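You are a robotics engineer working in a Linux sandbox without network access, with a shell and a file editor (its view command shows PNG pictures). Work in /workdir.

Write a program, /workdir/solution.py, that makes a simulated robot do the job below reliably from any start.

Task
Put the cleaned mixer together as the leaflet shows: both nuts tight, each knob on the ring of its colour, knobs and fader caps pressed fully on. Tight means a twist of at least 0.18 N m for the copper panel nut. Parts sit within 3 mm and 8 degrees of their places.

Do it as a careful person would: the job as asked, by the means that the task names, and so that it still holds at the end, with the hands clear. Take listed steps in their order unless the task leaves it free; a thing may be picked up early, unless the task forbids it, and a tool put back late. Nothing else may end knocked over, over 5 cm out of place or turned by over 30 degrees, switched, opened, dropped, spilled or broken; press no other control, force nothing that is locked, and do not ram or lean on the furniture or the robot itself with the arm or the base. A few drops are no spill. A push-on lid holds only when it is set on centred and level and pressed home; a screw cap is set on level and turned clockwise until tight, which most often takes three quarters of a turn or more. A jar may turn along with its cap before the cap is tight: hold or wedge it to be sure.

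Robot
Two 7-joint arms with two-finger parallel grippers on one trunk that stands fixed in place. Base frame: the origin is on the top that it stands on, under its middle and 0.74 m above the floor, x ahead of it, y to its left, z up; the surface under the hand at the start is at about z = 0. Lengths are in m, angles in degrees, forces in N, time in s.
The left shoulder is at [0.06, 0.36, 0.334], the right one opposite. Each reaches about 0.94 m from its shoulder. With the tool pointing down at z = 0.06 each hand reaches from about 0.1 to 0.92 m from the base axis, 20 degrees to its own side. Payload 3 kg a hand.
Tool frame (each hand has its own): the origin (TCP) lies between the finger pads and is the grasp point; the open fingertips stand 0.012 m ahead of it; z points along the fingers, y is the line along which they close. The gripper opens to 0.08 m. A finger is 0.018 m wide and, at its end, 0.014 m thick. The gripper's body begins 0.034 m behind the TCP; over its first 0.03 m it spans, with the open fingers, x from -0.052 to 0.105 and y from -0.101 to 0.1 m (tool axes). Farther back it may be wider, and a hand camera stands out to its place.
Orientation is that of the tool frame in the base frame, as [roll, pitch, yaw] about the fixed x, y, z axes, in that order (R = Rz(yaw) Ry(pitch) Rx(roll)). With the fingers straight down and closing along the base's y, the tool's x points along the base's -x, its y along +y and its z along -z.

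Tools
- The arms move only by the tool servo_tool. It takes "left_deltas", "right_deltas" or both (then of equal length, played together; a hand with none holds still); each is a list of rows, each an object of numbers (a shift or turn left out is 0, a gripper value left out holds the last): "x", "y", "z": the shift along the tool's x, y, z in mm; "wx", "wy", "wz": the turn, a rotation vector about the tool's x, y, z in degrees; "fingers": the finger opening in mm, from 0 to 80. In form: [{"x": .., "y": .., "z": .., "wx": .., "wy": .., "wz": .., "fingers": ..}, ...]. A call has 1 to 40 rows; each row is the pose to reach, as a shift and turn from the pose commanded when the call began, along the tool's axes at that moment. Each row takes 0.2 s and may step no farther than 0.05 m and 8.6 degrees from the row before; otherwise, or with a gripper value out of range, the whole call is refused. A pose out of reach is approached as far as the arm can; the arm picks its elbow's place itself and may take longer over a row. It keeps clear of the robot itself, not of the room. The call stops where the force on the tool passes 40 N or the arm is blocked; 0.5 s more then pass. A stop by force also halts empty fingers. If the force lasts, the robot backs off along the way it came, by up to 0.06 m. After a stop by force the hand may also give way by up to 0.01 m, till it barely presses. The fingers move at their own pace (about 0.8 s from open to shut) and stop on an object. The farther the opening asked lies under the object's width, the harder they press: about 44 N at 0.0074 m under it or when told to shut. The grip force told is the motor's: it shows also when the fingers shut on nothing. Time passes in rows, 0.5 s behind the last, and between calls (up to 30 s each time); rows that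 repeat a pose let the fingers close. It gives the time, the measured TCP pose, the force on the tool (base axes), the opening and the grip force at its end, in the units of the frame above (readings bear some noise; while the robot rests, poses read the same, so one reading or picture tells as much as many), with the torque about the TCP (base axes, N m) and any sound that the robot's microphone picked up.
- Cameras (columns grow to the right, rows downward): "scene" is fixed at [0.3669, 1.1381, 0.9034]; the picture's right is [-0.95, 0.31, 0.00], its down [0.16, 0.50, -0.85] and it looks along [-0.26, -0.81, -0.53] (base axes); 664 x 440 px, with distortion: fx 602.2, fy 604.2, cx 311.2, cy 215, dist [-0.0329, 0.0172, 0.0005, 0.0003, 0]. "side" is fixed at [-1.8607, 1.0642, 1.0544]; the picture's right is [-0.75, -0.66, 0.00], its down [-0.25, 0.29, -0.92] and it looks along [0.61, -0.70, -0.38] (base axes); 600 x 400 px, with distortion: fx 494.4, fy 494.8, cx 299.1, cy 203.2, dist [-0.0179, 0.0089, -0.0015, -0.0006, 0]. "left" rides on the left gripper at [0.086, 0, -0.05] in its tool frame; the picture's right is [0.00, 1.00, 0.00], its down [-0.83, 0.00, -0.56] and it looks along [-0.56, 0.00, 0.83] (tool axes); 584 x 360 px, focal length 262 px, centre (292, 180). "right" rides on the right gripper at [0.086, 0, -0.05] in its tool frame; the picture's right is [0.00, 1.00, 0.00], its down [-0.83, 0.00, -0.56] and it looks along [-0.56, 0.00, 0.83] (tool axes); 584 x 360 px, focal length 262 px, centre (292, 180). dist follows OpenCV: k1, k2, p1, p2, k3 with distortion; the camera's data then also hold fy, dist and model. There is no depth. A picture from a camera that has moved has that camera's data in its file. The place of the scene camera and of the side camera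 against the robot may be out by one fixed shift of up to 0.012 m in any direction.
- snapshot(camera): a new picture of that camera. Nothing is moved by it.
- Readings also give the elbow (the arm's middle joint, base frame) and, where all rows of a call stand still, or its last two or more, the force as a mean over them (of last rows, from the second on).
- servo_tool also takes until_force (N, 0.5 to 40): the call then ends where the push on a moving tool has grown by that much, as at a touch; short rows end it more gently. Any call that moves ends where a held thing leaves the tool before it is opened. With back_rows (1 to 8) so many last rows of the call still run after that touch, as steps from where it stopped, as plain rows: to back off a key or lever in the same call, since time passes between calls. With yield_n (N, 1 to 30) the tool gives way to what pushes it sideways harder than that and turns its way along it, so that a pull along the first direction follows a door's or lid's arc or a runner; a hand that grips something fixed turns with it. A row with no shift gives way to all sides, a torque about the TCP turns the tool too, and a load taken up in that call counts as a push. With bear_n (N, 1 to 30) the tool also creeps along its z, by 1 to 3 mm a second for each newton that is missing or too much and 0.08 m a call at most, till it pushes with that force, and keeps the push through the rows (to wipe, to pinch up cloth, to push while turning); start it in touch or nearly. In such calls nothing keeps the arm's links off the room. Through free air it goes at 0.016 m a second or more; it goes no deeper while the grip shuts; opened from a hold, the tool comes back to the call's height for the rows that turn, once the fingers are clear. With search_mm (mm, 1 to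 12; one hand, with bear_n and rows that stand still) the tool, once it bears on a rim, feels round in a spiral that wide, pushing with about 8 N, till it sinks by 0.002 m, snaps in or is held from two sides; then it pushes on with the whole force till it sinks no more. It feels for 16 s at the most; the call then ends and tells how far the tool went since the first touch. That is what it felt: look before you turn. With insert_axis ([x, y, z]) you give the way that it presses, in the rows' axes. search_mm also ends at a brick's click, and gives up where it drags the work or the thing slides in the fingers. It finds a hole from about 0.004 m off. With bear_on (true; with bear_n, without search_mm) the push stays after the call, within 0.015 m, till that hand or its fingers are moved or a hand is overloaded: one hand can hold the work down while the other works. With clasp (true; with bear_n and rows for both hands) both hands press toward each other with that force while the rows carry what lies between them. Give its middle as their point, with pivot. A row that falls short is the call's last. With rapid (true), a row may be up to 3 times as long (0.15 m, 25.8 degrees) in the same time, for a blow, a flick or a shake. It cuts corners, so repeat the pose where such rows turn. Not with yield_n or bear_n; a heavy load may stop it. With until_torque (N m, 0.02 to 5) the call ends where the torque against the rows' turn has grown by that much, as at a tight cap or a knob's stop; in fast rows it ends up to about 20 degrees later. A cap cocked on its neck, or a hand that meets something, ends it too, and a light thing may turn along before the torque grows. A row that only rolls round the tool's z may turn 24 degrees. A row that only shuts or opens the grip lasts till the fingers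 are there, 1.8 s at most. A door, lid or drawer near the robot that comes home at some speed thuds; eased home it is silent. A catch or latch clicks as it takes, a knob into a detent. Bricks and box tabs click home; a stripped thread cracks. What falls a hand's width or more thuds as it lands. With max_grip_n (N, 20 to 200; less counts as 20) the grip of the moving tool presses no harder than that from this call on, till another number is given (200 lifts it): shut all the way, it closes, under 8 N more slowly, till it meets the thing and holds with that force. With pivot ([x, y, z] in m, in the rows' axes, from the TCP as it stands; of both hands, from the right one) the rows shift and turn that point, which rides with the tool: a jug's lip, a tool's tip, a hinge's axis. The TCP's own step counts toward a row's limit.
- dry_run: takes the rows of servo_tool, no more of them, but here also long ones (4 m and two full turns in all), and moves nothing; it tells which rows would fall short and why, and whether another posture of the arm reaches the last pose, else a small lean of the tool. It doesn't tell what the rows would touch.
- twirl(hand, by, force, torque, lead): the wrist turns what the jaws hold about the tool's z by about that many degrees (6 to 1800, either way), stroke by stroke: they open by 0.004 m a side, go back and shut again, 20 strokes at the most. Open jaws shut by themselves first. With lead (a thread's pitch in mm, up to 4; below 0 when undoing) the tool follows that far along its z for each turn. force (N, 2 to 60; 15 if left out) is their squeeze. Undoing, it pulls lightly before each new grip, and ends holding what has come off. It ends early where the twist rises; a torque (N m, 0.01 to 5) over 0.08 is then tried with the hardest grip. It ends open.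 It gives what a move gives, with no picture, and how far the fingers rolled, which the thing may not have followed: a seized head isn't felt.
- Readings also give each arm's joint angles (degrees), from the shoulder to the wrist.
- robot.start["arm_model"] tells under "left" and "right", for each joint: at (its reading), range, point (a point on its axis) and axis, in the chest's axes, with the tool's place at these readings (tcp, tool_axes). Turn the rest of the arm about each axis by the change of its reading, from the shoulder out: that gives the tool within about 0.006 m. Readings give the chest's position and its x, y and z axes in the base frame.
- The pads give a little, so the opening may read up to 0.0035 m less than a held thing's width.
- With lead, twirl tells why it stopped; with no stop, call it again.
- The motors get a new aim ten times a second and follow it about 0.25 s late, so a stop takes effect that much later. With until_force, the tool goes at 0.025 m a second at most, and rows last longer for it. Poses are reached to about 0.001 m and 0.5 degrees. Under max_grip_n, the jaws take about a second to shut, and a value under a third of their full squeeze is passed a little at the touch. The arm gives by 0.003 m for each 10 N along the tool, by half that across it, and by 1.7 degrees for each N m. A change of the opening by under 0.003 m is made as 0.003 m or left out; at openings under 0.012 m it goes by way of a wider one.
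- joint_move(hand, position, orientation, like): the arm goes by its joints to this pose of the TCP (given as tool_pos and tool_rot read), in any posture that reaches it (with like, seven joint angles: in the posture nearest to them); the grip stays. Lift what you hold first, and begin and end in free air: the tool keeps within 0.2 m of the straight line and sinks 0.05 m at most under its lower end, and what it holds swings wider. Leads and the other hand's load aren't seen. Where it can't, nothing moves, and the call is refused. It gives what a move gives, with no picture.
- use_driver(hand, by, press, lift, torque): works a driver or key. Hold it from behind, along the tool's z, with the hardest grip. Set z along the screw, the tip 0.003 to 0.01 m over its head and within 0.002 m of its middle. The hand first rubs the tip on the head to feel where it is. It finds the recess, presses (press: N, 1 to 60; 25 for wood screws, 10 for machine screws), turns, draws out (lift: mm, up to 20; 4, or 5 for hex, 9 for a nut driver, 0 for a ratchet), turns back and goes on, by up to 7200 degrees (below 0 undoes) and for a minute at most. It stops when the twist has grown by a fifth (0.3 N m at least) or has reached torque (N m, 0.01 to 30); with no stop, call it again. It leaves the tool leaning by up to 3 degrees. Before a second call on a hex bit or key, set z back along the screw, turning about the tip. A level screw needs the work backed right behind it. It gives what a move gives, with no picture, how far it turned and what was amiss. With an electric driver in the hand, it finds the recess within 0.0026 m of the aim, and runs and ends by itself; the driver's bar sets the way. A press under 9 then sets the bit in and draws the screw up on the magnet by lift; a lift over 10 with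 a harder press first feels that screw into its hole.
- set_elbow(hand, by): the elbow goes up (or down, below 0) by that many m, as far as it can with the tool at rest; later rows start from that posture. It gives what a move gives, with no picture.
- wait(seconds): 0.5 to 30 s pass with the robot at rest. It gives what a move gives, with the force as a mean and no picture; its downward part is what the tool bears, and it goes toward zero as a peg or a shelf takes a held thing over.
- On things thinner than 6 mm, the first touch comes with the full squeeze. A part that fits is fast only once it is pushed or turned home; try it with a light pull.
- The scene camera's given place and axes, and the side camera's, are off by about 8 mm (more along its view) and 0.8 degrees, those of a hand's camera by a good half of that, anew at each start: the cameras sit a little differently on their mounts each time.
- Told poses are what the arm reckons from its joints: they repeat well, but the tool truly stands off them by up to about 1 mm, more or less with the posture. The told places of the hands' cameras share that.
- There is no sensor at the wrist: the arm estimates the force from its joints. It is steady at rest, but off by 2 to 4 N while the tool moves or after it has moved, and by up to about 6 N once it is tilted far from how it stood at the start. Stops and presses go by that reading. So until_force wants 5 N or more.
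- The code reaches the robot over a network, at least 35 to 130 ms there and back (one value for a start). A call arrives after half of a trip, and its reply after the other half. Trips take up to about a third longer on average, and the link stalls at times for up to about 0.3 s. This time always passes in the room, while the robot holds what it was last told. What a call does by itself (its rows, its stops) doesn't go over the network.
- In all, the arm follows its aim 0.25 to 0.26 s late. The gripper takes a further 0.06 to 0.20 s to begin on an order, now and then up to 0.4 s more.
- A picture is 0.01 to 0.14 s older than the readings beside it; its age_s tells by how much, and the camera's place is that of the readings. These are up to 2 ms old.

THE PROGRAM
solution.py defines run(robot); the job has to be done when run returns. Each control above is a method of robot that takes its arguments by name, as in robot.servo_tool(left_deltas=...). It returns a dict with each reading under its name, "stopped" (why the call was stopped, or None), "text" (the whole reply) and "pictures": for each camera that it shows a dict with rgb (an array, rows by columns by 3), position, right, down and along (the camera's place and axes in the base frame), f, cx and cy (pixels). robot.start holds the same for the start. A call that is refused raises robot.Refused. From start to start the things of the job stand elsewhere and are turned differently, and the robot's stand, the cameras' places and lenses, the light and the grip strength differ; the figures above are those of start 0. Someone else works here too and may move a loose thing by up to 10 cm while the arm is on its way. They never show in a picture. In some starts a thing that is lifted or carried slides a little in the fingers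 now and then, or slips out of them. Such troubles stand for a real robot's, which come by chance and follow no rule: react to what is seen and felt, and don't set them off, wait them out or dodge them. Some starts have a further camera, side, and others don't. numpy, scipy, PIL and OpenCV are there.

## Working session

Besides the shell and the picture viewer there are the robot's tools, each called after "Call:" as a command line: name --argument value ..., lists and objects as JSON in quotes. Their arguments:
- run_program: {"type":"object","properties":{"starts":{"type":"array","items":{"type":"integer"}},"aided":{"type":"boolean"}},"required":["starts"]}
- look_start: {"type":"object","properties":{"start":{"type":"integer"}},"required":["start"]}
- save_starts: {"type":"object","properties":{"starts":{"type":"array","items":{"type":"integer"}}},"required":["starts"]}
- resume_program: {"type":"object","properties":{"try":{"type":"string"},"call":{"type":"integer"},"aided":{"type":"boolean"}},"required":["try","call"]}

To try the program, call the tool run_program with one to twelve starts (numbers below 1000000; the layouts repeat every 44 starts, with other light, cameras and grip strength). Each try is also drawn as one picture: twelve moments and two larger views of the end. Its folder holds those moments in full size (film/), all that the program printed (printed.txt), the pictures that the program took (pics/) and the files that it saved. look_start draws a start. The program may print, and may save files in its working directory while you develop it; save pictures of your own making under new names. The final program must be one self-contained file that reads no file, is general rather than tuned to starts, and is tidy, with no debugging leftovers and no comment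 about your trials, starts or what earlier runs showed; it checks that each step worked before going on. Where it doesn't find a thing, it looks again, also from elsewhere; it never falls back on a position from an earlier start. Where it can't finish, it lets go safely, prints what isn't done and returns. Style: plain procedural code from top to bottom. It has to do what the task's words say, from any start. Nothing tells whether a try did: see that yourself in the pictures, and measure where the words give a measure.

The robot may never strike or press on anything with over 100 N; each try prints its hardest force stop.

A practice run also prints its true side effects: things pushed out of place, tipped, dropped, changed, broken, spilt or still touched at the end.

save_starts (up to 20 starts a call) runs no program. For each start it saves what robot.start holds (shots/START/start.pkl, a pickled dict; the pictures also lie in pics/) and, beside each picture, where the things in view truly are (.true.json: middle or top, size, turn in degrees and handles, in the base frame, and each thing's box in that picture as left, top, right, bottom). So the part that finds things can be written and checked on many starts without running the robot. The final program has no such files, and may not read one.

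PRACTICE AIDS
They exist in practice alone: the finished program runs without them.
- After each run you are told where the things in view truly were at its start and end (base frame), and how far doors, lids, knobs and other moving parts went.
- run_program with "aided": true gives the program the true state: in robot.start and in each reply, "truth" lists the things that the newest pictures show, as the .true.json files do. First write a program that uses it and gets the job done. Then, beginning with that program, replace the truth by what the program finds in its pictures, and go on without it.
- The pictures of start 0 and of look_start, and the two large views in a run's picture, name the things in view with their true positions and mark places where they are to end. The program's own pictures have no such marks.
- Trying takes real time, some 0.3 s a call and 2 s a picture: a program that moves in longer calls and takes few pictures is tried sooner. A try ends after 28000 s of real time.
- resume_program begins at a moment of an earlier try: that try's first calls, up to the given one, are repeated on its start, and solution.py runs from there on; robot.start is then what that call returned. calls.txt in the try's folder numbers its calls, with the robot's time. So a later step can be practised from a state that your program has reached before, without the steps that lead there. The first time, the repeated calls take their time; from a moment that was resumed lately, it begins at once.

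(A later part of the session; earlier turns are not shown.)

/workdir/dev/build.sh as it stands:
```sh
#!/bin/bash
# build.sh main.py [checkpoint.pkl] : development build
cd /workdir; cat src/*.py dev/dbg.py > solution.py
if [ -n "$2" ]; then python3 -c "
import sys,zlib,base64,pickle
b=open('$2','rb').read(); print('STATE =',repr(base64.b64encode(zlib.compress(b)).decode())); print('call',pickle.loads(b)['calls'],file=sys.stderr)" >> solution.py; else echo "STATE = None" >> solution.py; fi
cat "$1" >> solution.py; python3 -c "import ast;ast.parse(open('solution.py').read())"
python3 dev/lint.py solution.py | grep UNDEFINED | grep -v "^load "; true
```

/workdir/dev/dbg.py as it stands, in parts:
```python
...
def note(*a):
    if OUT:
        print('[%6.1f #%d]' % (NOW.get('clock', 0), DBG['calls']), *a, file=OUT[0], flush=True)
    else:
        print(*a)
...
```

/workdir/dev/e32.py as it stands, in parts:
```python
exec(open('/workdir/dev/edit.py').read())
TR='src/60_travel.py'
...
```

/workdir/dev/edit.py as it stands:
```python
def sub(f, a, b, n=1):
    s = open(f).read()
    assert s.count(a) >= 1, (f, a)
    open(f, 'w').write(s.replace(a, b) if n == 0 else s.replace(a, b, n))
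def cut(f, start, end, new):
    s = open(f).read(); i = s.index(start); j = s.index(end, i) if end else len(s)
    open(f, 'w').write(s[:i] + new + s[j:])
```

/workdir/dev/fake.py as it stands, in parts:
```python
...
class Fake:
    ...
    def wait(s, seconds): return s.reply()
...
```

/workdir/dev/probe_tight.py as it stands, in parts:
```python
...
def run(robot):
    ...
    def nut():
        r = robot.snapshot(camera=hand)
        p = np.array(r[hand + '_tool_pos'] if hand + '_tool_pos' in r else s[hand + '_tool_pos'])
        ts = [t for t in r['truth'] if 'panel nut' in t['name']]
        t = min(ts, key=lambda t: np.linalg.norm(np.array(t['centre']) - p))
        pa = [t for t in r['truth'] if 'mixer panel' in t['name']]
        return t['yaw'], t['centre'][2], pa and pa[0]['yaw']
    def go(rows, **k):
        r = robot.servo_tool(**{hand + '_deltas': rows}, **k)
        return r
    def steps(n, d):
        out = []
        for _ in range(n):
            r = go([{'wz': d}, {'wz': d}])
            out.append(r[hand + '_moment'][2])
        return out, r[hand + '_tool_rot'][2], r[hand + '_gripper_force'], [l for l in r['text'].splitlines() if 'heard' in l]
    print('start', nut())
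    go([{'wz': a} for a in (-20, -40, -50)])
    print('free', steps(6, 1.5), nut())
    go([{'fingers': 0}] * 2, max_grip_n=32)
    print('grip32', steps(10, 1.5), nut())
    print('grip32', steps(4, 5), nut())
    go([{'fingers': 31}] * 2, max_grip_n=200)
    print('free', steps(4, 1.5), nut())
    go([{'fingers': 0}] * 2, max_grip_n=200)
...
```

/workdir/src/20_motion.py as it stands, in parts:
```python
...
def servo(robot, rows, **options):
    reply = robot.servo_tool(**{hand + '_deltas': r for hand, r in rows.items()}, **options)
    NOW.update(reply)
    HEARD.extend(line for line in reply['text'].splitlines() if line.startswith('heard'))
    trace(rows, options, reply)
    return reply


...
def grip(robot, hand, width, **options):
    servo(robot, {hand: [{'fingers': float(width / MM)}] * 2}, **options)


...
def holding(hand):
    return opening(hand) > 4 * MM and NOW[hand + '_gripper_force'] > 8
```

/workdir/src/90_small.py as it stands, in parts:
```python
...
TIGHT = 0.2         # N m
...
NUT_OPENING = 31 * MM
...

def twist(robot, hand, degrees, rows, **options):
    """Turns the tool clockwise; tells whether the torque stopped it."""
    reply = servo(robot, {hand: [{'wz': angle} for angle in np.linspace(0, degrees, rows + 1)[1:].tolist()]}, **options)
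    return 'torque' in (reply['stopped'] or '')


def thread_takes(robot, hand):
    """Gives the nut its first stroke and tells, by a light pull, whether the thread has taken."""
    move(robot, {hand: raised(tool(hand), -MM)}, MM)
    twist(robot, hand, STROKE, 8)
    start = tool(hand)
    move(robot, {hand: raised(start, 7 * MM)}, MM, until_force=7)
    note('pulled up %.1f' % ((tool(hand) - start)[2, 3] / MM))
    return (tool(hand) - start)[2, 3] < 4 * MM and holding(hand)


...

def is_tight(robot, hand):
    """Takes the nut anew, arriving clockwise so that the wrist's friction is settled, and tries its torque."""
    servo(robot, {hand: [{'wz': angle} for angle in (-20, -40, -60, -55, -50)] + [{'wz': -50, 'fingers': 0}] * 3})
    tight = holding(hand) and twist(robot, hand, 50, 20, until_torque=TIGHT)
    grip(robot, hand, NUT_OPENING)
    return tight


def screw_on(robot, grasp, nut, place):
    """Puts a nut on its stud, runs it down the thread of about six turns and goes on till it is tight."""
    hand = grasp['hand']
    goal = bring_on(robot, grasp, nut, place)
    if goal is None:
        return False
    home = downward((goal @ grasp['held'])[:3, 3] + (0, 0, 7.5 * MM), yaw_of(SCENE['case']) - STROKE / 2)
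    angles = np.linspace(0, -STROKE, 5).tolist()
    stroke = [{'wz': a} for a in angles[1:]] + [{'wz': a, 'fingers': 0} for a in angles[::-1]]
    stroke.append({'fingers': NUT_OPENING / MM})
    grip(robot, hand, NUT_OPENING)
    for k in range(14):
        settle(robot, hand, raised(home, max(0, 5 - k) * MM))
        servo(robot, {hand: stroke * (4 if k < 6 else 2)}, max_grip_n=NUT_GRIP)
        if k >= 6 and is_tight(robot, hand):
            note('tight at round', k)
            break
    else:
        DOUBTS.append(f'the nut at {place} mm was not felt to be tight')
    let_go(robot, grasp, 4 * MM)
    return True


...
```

```bash
cd /workdir && grep -rl -i "crack\|strip" runs/*/notes.txt runs/*/printed.txt 2>/dev/null | head; grep -rl "twirl" runs/*/solution.py | head; grep -h "twirl" runs/*/notes.txt runs/*/printed.txt 2>/dev/null | cut -c1-420 | head -12; grep -h -o "NUT_GRIP = [0-9]*" runs/*/solution.py | sort | uniq -c; for r in runs/033_* runs/037_*; do echo -n "$(basename $r | cut -c10-) $(grep -m1 'gripped 22.* for 22.6' $r/notes.txt | awk '{print $(NF-5), $(NF-4)}' | tr -d 'of[') ; "; done
```

```text
runs/009_start3/solution.py
runs/010_start0/solution.py
runs/011_start3/solution.py
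runs/012_start3/solution.py
[ 187.3 #119]   twirl {'hand': 'left', 'by': 90, 'lead': 1, 'torque': 0.25} stopped: None pos [480.4  91.5  74.8] F [4.2, 1.6, 0.5] M [-0.24, 0.36, -0.03] w 0.0359 q [3.5, 22.5, 26.1, 136.4, -23.9, 24.9, -39.7] fingers rolled: 90.0 | strokes: 2
[ 216.0 #121]   twirl {'hand': 'left', 'by': 400, 'lead': 1, 'torque': 0.25} stopped: None pos [480.4  91.8  73.4] F [1.6, 1.3, 0.2] M [-0.2, 0.15, -0.18] w 0.0359 q [-3.2, 24.4, 32.2, 135.6, -30.8, 26.6, -75.1] fingers rolled: 400.0 | strokes: 4
[ 244.7 #123]   twirl {'hand': 'left', 'by': 400, 'lead': 1, 'torque': 0.25} stopped: None pos [480.7  91.6  72.6] F [3.5, 0.6, -0.7] M [0.04, 0.36, -0.05] w 0.0359 q [-10.1, 26.9, 38.5, 135.0, -37.8, 28.4, -110.4] fingers rolled: 400.0 | strokes: 4
[ 273.3 #125]   twirl {'hand': 'left', 'by': 400, 'lead': 1, 'torque': 0.25} stopped: None pos [479.4  91.8  71.5] F [3.1, -0.8, 0.9] M [-0.04, 0.25, -0.05] w 0.0359 q [-16.7, 30.0, 44.7, 134.4, -45.0, 31.0, -145.6] fingers rolled: 400.0 | strokes: 4
[ 325.5 #130]   twirl {'hand': 'left', 'by': 720, 'lead': 1, 'torque': 0.26} stopped: None pos [479.7  92.   70. ] F [3.5, 0.5, 1.3] M [-0.06, 0.23, -0.11] w 0.0359 q [-0.9, 24.5, 30.1, 135.2, -27.1, 27.2, -68.6] fingers rolled: 720.0 | strokes: 6
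[ 352.0 #132]   twirl {'hand': 'left', 'by': 720, 'lead': 1, 'torque': 0.26} stopped: the twist at the wrist rose to the torque asked for pos [479.3  91.9  70.3] F [4.8, 1.0, 2.4] M [-0.18, 0.47, -0.07] w 0.0357 q [-8.8, 27.0, 37.5, 134.4, -34.3, 29.6, -105.1] fingers rolled: 221.0 | strokes: 4 | stopped: the twist at the wrist rose to the torque asked for
[ 369.9 #141]   twirl {'hand': 'left', 'by': 1000, 'lead': 1, 'torque': 0.07} stopped: the twist at the wrist rose to the torque asked for pos [479.6  92.1  69. ] F [2.3, 0.2, 2.3] M [0.04, 0.27, -0.08] w 0.0359 q [6.1, 23.0, 23.5, 136.3, -20.5, 24.2, -40.6] fingers rolled: 854.0 | strokes: 7 | stopped: the twist at the wrist rose to the torque asked for
[ 385.8 #144]   twirl {'hand': 'left', 'by': 1000, 'lead': 1, 'torque': 0.07} stopped: the twist at the wrist rose to the torque asked for pos [479.7  92.2  68.9] F [2.1, 2.0, 1.9] M [-0.12, 0.26, -0.04] w 0.0365 q [35.7, 20.7, -2.8, 137.2, 3.3, 22.2, 79.7] fingers rolled: 1.0 | strokes: 2 | stopped: the twist at the wrist rose to the torque asked for
[ 399.7 #147]   twirl {'hand': 'left', 'by': 100, 'lead': 1, 'torque': 0.12} stopped: the twist at the wrist rose to the torque asked for pos [479.6  92.3  68.8] F [3.4, 0.6, -2.2] M [-0.11, 0.24, -0.06] w 0.0369 q [32.1, 20.7, 0.3, 137.1, 0.3, 22.3, 64.4] fingers rolled: 2.0 | strokes: 2 | stopped: the twist at the wrist rose to the torque asked for
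[ 414.1 #150]   twirl {'hand': 'left', 'by': 100, 'lead': 1, 'torque': 0.18} stopped: the twist at the wrist rose to the torque asked for pos [479.4  92.3  68.8] F [1.6, 1.5, 1.6] M [-0.15, 0.18, -0.1] w 0.0369 q [31.7, 20.7, 0.8, 137.3, -1.2, 21.9, 60.4] fingers rolled: 22.0 | strokes: 2 | stopped: the twist at the wrist rose to the torque asked for
[ 424.4 #153]   twirl {'hand': 'left', 'by': 100, 'lead': 1, 'torque': 0.26} stopped: None pos [479.7  92.8  68.7] F [3.7, 0.3, 2.0] M [0.01, 0.31, 0.02] w 0.0365 q [15.3, 21.6, 15.2, 137.0, -14.4, 22.6, -7.3] fingers rolled: 100.0 | strokes: 2
[ 436.3 #156]   twirl {'hand': 'left', 'by': 100, 'lead': 1, 'torque': 0.35} stopped: None pos [480.1  92.5  68.6] F [2.9, 2.2, 0.5] M [-0.21, 0.26, 0.05] w 0.0365 q [15.7, 21.6, 14.9, 136.7, -14.1, 23.0, -7.2] fingers rolled: 100.0 | strokes: 2
    103 NUT_GRIP = 32
44   ; 46 28.3  ; 49 30.0  ; 50 22.6 31.6 ; 52 22.6 38.8 ; 57  ; 58 22.6 33.9 ; 61 33.1  ; 62  ; 63 36.8  ; 67 42.6  ; 69 22.6 37.1 ; 100  ; 103 38.1  ; 104  ; 108 22.6 31.0 ; 109 43.5  ; 89 39.7  ; 91 37.2  ; 92 39.3  ; 95 44.1  ; 97   ; 98 30.9  ; 99 22.6 32.1 ; 
```

```bash
cd /workdir && python3 - <<'EOF'
import glob,re
out={}
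for f in glob.glob('runs/0[23]*/notes.txt'):
    m=re.search(r'gripped 2[23]\.\d for 22.6 ([\d.]+)',open(f).read())
    if m: out[int(f.split('start')[1].split('/')[0])]=float(m[1])
print(sorted((v,k) for k,v in out.items()))
s=open('dev/probe_tight.py').read()
s=s[:s.index("    print('start', nut())")]+'''    def mz(n=5):
        return round(float(np.mean([robot.wait(seconds=0.5)[hand + '_moment'][2] for _ in range(n)])), 3)
    print('start', nut())
    go([{'fingers': 31}] * 2, max_grip_n=200)
    angles = np.linspace(0, -90, 5).tolist()
    stroke = [{'wz': a} for a in angles[1:]] + [{'wz': a, 'fingers': 0} for a in angles[::-1]] + [{'fingers': 31}]
    for k in range(6):
        r = go(stroke * (1 if k < 3 else 4))
        print('strokes', nut(), r['stopped'], [l for l in r['text'].splitlines() if 'heard' in l])
    go([{'wz': a} for a in (-20, -40, -60, -55, -50)])
    free = steps(24, 1.5)[0]
    go([{'wz': a} for a in (-20, -40, -46, -41, -36)])
    go([{'fingers': 0}] * 2)
    load = steps(24, 1.5)
    print('free', free); print('net', np.round(np.subtract(load[0], free), 2).tolist(), load[1:], nut())
    go([{'fingers': 31}] * 2)
'''
open('solution.py','w').write(s); open('dev/probe_tight2.py','w').write(s)
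EOF
grep "tight at" runs/033_start46/notes.txt
```

```text
[(22.7, 47), (24.1, 23), (24.4, 62), (24.8, 54), (24.9, 15), (25.7, 1), (26.3, 10), (26.5, 9), (26.6, 3), (27.3, 24), (27.8, 8), (27.9, 28), (27.9, 29), (28.1, 21), (28.3, 46), (28.5, 57), (29.0, 48), (29.2, 6), (29.6, 51), (29.9, 65), (30.0, 49), (30.4, 108), (30.6, 11), (30.7, 5), (30.7, 56), (30.9, 98), (31.3, 14), (31.5, 13), (31.6, 53), (31.8, 50), (31.8, 60), (32.1, 99), (32.2, 2), (32.4, 26), (32.7, 22), (32.8, 61), (33.3, 4), (33.8, 104), (33.9, 45), (34.3, 58), (34.4, 20), (34.5, 64), (34.8, 19), (35.0, 25), (36.8, 63), (37.0, 59), (37.1, 69), (37.2, 91), (37.7, 100), (37.8, 7), (38.0, 27), (38.1, 103), (38.8, 52), (39.0, 92), (39.7, 89), (39.8, 55), (40.7, 18), (42.6, 67), (43.5, 109), (43.9, 0), (43.9, 97), (44.1, 95), (44.3, 44), (44.9, 16)]
[ 418.7 #192] tight at round 6
[ 561.7 #237] tight at round 6
```

Call:
resume_program --try "037_start97" --call 191 --aided true

```text
start 97: the program ran to its end; ended at 520 s after 67 calls; force stops 0; side effects: none; picture: runs/039_start97/film.png
truly, at the start (base frame, m): channel card middle [0.42, -0.17, 0.031], turned -90.0 degrees; channel card middle [0.42, -0.245, 0.031], turned 90.0 degrees; channel card middle [0.442, -0.41, 0.03], turned 4.0 degrees; mixer panel middle [0.41, 0.26, 0.04], turned -90.0 degrees; copper panel nut middle [0.245, -0.124, 0.019], turned -12.0 degrees; copper panel nut middle [0.268, 0.085, 0.019], turned -97.0 degrees; blue knob middle [0.278, 0.012, 0.021], turned 88.0 degrees; white knob middle [0.264, 0.179, 0.021], turned 98.0 degrees; fader cap middle [0.244, -0.018, 0.02], turned -65.0 degrees; white knob middle [0.244, 0.138, 0.021], turned -166.0 degrees; fader cap middle [0.179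, -0.265, 0.008], turned -111.0 degrees; blue knob middle [0.275, 0.326, 0.021], turned 146.0 degrees; white knob middle [0.192, 0.068, 0.009], turned -177.0 degrees; fader cap middle [0.26, -0.379, 0.02], turned -60.0 degrees; mixer leaflet middle [0.64, 0.002, 0.133], turned -91.0 degrees; mixer case middle [0.415, 0.0, 0.037], turned -90.0 degrees
truly, at the end (base frame, m): channel card middle [0.415, 0.001, 0.049], turned -91.0 degrees; channel card middle [0.414, -0.054, 0.049], turned -91.0 degrees; mixer panel middle [0.415, -0.001, 0.068], turned -91.0 degrees; copper panel nut middle [0.245, -0.124, 0.019], turned -12.0 degrees; copper panel nut middle [0.48, -0.092, 0.061], turned -129.0 degrees; blue knob middle [0.278, 0.012, 0.021], turned 88.0 degrees; white knob middle [0.264, 0.179, 0.021], turned 98.0 degrees; fader cap middle [0.244, -0.018, 0.02], turned -65.0 degrees; white knob middle [0.244, 0.138, 0.021], turned -166.0 degrees; fader cap middle [0.179, -0.265, 0.008], turned -111.0 degrees; blue knob middle [0.275, 0.326, 0.021], turned 146.0 degrees; white knob middle [0.192, 0.068, 0.009], turned -177.0 degrees; fader cap middle [0.26, -0.379, 0.02], turned -60.0 degrees; mixer case middle [0.415, 0.0, 0.037], turned -91.0 degrees; brown job board middle [0.365, 0.001, 0.012], turned -90.0 degrees; mixer leaflet middle [0.64, 0.002, 0.133], turned -91.0 degrees
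start (-114.0, 0.062, -90.0)
strokes (-125.0, 0.061, -90.0) None []
strokes (-125.0, 0.061, -90.0) None []
strokes (-126.0, 0.061, -90.0) None []
strokes (-126.0, 0.061, -90.0) None []
strokes (-127.0, 0.061, -91.0) None []
strokes (-127.0, 0.061, -91.0) None []
free [0.01, 0.02, 0.01, 0.04, 0.04, 0.0, -0.02, 0.01, 0.01, 0.02, 0.08, 0.13, 0.09, 0.1, 0.08, 0.03, 0.05, 0.06, -0.04, -0.01, -0.13, -0.13, -0.1, -0.13]
net [0.44, 0.34, 0.21, 0.32, 0.37, 0.23, 0.2, 0.05, 0.2, 0.11, 0.01, 0.07, -0.01, -0.04, -0.13, 0.0, -0.02, -0.03, 0.18, 0.14, 0.28, 0.34, 0.3, 0.47] (149.6, 44.0, []) (-129.0, 0.061, -91.0)
```

```bash
cd /workdir && grep "tight at" runs/033_start62/notes.txt
```

```text
[ 443.3 #199] tight at round 6
[ 580.2 #244] tight at round 6
```

Call:
resume_program --try "033_start62" --call 199 --aided true

```text
start 62: the program ran to its end; ended at 544 s after 67 calls; force stops 1, the hardest at 40 N; side effects: none; picture: runs/040_start62/film.png
truly, at the start (base frame, m): channel card middle [0.37, -0.22, 0.031], turned -90.0 degrees; channel card middle [0.303, -0.341, 0.031], turned 94.0 degrees; channel card middle [0.34, -0.421, 0.031], turned 79.0 degrees; mixer panel middle [0.36, 0.21, 0.04], turned -90.0 degrees; copper panel nut middle [0.194, 0.012, 0.019], turned -112.0 degrees; copper panel nut middle [0.162, 0.064, 0.019], turned -144.0 degrees; blue knob middle [0.234, -0.214, 0.021], turned -88.0 degrees; white knob middle [0.131, -0.017, 0.009], turned -180.0 degrees; fader cap middle [0.192, -0.339, 0.02], turned 69.0 degrees; blue knob middle [0.169, -0.167, 0.021], turned 128.0 degrees; white knob middle [0.212, 0.098, 0.021], turned -162.0 degrees; fader cap middle [0.195, -0.281, 0.02], turned 79.0 degrees;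 blue knob middle [0.137, 0.154, 0.009], turned -153.0 degrees; white knob middle [0.163, -0.085, 0.021], turned 54.0 degrees; fader cap middle [0.211, -0.054, 0.02], turned -40.0 degrees; mixer leaflet middle [0.588, -0.07, 0.133], turned -91.0 degrees
truly, at the end (base frame, m): channel card middle [0.365, 0.004, 0.049], turned -91.0 degrees; channel card middle [0.365, -0.051, 0.049], turned -91.0 degrees; channel card middle [0.365, -0.106, 0.049], turned -91.0 degrees; mixer panel middle [0.366, -0.051, 0.068], turned -91.0 degrees; copper panel nut middle [0.431, -0.143, 0.062], turned 150.0 degrees; copper panel nut middle [0.162, 0.064, 0.019], turned -144.0 degrees; blue knob middle [0.234, -0.214, 0.021], turned -87.0 degrees; white knob middle [0.131, -0.017, 0.009], turned -180.0 degrees; fader cap middle [0.192, -0.339, 0.02], turned 69.0 degrees; white knob middle [0.212, 0.098, 0.021], turned -162.0 degrees; blue knob middle [0.137, 0.154, 0.009], turned -153.0 degrees; white knob middle [0.163, -0.085, 0.021], turned 54.0 degrees; fader cap middle [0.211, -0.054, 0.02], turned -40.0 degrees; mixer case middle [0.366, -0.051, 0.037], turned -91.0 degrees; brown job board middle [0.315, -0.05, 0.012], turned -90.0 degrees; mixer leaflet middle [0.588, -0.07, 0.133], turned -91.0 degrees
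start (155.0, 0.062, -90.0)
strokes (154.0, 0.062, -90.0) None []
strokes (153.0, 0.062, -90.0) None []
strokes (152.0, 0.062, -90.0) None []
strokes (152.0, 0.062, -90.0) None []
strokes (151.0, 0.061, -91.0) stopped in row 36 (right hand): the force on the tool passed its limit at 40 N (the readings are from after the stop); the commanded pose is now the measured one []
strokes (151.0, 0.062, -91.0) None []
free [0.13, 0.02, 0.02, 0.06, -0.02, 0.11, 0.1, 0.11, 0.07, -0.04, 0.06, 0.06, 0.03, 0.08, 0.0, 0.03, 0.08, 0.09, 0.05, 0.01, 0.05, 0.05, 0.06, 0.08]
net [0.12, 0.23, 0.28, 0.22, 0.24, 0.1, 0.13, 0.03, 0.1, 0.23, 0.04, 0.09, -0.05, -0.01, 0.22, 0.17, 0.17, 0.21, 0.17, 0.26, 0.15, 0.1, 0.02, 0.03] (-86.4, 24.1, []) (150.0, 0.061, -91.0)
```

```bash
cd /workdir && python3 - <<'EOF'
exec(open('dev/edit.py').read())
f='src/90_small.py'
cut(f,"def twist(","def thread_takes",'''def twist(robot, hand, degrees, rows):
    """Turns the tool clockwise; gives the torque against it at the end."""
    reply = servo(robot, {hand: [{'wz': angle} for angle in np.linspace(0, degrees, rows + 1)[1:].tolist()]})
    return reply[hand + '_moment'][2]


''')
cut(f,"def is_tight(","def screw_on",'''def is_tight(robot, hand):
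    """Tries the nut's torque: what the wrist reads in turning it, less what the open hand reads at the same angles."""
    sweeps = []
    for width in (NUT_OPENING, 0):
        servo(robot, {hand: [{'wz': angle} for angle in (-20, -40, -49, -44, -39)]})
        grip(robot, hand, width)
        sweeps.append(np.array([twist(robot, hand, 3, 1) for _ in range(13)]))
    note('twist', (sweeps[1] - sweeps[0]).max().round(2), sweeps[1] - sweeps[0], NOW[hand + '_gripper_force'])
    tight = holding(hand) and (sweeps[1] - sweeps[0]).max() > TIGHT
    twist(robot, hand, 12, 2)
    grip(robot, hand, NUT_OPENING)
    return tight


''')
EOF
dev/build.sh dev/empty.py; python3 - <<'EOF'
import glob,re
for f in sorted(glob.glob('/workdir/runs/0[23]*/notes.txt')):
    kind=None; L=open(f).read().split('\n')
    for i,l in enumerate(L):
        m=re.search(r'\] grasp (\w+) (\w+) \((\S+ \S+)',l)
        if m: kind=m[1]; at=m[3]
        if 'left the tool' in l and 'servo' in l:
            p=re.search(r'pos \[(.*?)\]',l)[1].split()
            nxt=next((x for x in L[i:] if 'inspect '+kind+' (' in x),'')
            print(f.split('/')[3],kind,'from',at,'slip',*[round(float(x)) for x in p],'->',nxt.split('inspect')[-1][:52])
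EOF
```

```text
021_start10 nut from 172 31 slip 171 31 68 ->  nut (171.2 30.3 7.0 | yaw 0.0 tilt 0.0) TRUE-est [-
021_start11 blue from 211 -303 slip 288 -271 70 ->  blue (247.4 -290.9 21.0 | yaw 0.0 tilt 0.0) TRUE-es
026_start11 nut from 177 46 slip 177 46 68 ->  nut (196.9 26.0 6.4 | yaw 0.0 tilt 180.0) TRUE-est 
026_start11 nut from 461 -299 slip 461 -299 70 ->  nut (456.3 -280.4 19.0 | yaw 0.0 tilt 180.0) TRUE-e
026_start11 nut from 453 -281 slip 452 -282 69 ->  nut (453.3 -276.7 19.0 | yaw 0.0 tilt 180.0) TRUE-e
026_start18 card from 300 -341 slip 300 -341 79 ->  card (302.5 -342.8 14.5 | yaw -176.5 tilt 0.2) TRUE
026_start18 nut from 195 13 slip 362 34 111 ->  nut (316.2 19.5 61.0 | yaw 0.0 tilt 0.0) TRUE-est [
028_start25 card from 417 -245 slip 416 -244 64 ->  card (418.0 -243.8 14.1 | yaw 177.4 tilt 0.2) TRUE-
032_start3 nut from 181 219 slip 245 168 68 ->  nut (213.3 182.1 19.0 | yaw 0.0 tilt 0.0) TRUE-est 
033_start44 card from 371 -252 slip 411 -38 98 ->  card (399.0 -94.6 38.2 | yaw 36.5 tilt 13.2) 
033_start52 cap from 196 -260 slip 310 -179 77 ->  cap (275.5 -203.2 19.5 | yaw 114.4 tilt 0.0) 
033_start57 card from 325 -404 slip 325 -403 79 ->  card (321.9 -410.0 12.8 | yaw -64.9 tilt 8.5) 
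033_start63 panel from 410 353 slip 410 353 86 ->  panel (410.5 262.7 26.4 | yaw 0.2 tilt 0.1) 
036_start53 blue from 278 12 slip 278 13 85 ->  blue (278.1 12.2 21.0 | yaw 0.0 tilt 0.0) 
036_start54 card from 417 -345 slip 418 -312 81 ->  card (419.5 -331.4 14.4 | yaw -170.0 tilt 0.2) 
036_start54 card from 354 -495 slip 390 -318 91 ->  card (390.3 -354.2 14.4 | yaw -72.9 tilt 0.5) 
036_start64 card from 398 -390 slip 397 -390 64 ->  card (396.0 -390.1 14.7 | yaw -33.5 tilt 0.3) 
036_start64 nut from 248 163 slip 249 164 68 ->  nut (279.4 142.8 19.0 | yaw 0.0 tilt 180.0) 
037_start103 nut from 397 -337 slip 403 -343 85 ->  nut (405.0 -224.3 19.0 | yaw 0.0 tilt 180.0) 
037_start108 nut from 226 92 slip 338 11 96 ->  nut (247.7 162.8 19.0 | yaw 0.0 tilt 0.0) 
037_start95 card from 363 -491 slip 382 -431 79 ->  card (377.8 -452.0 14.1 | yaw 168.7 tilt 0.2) 
```

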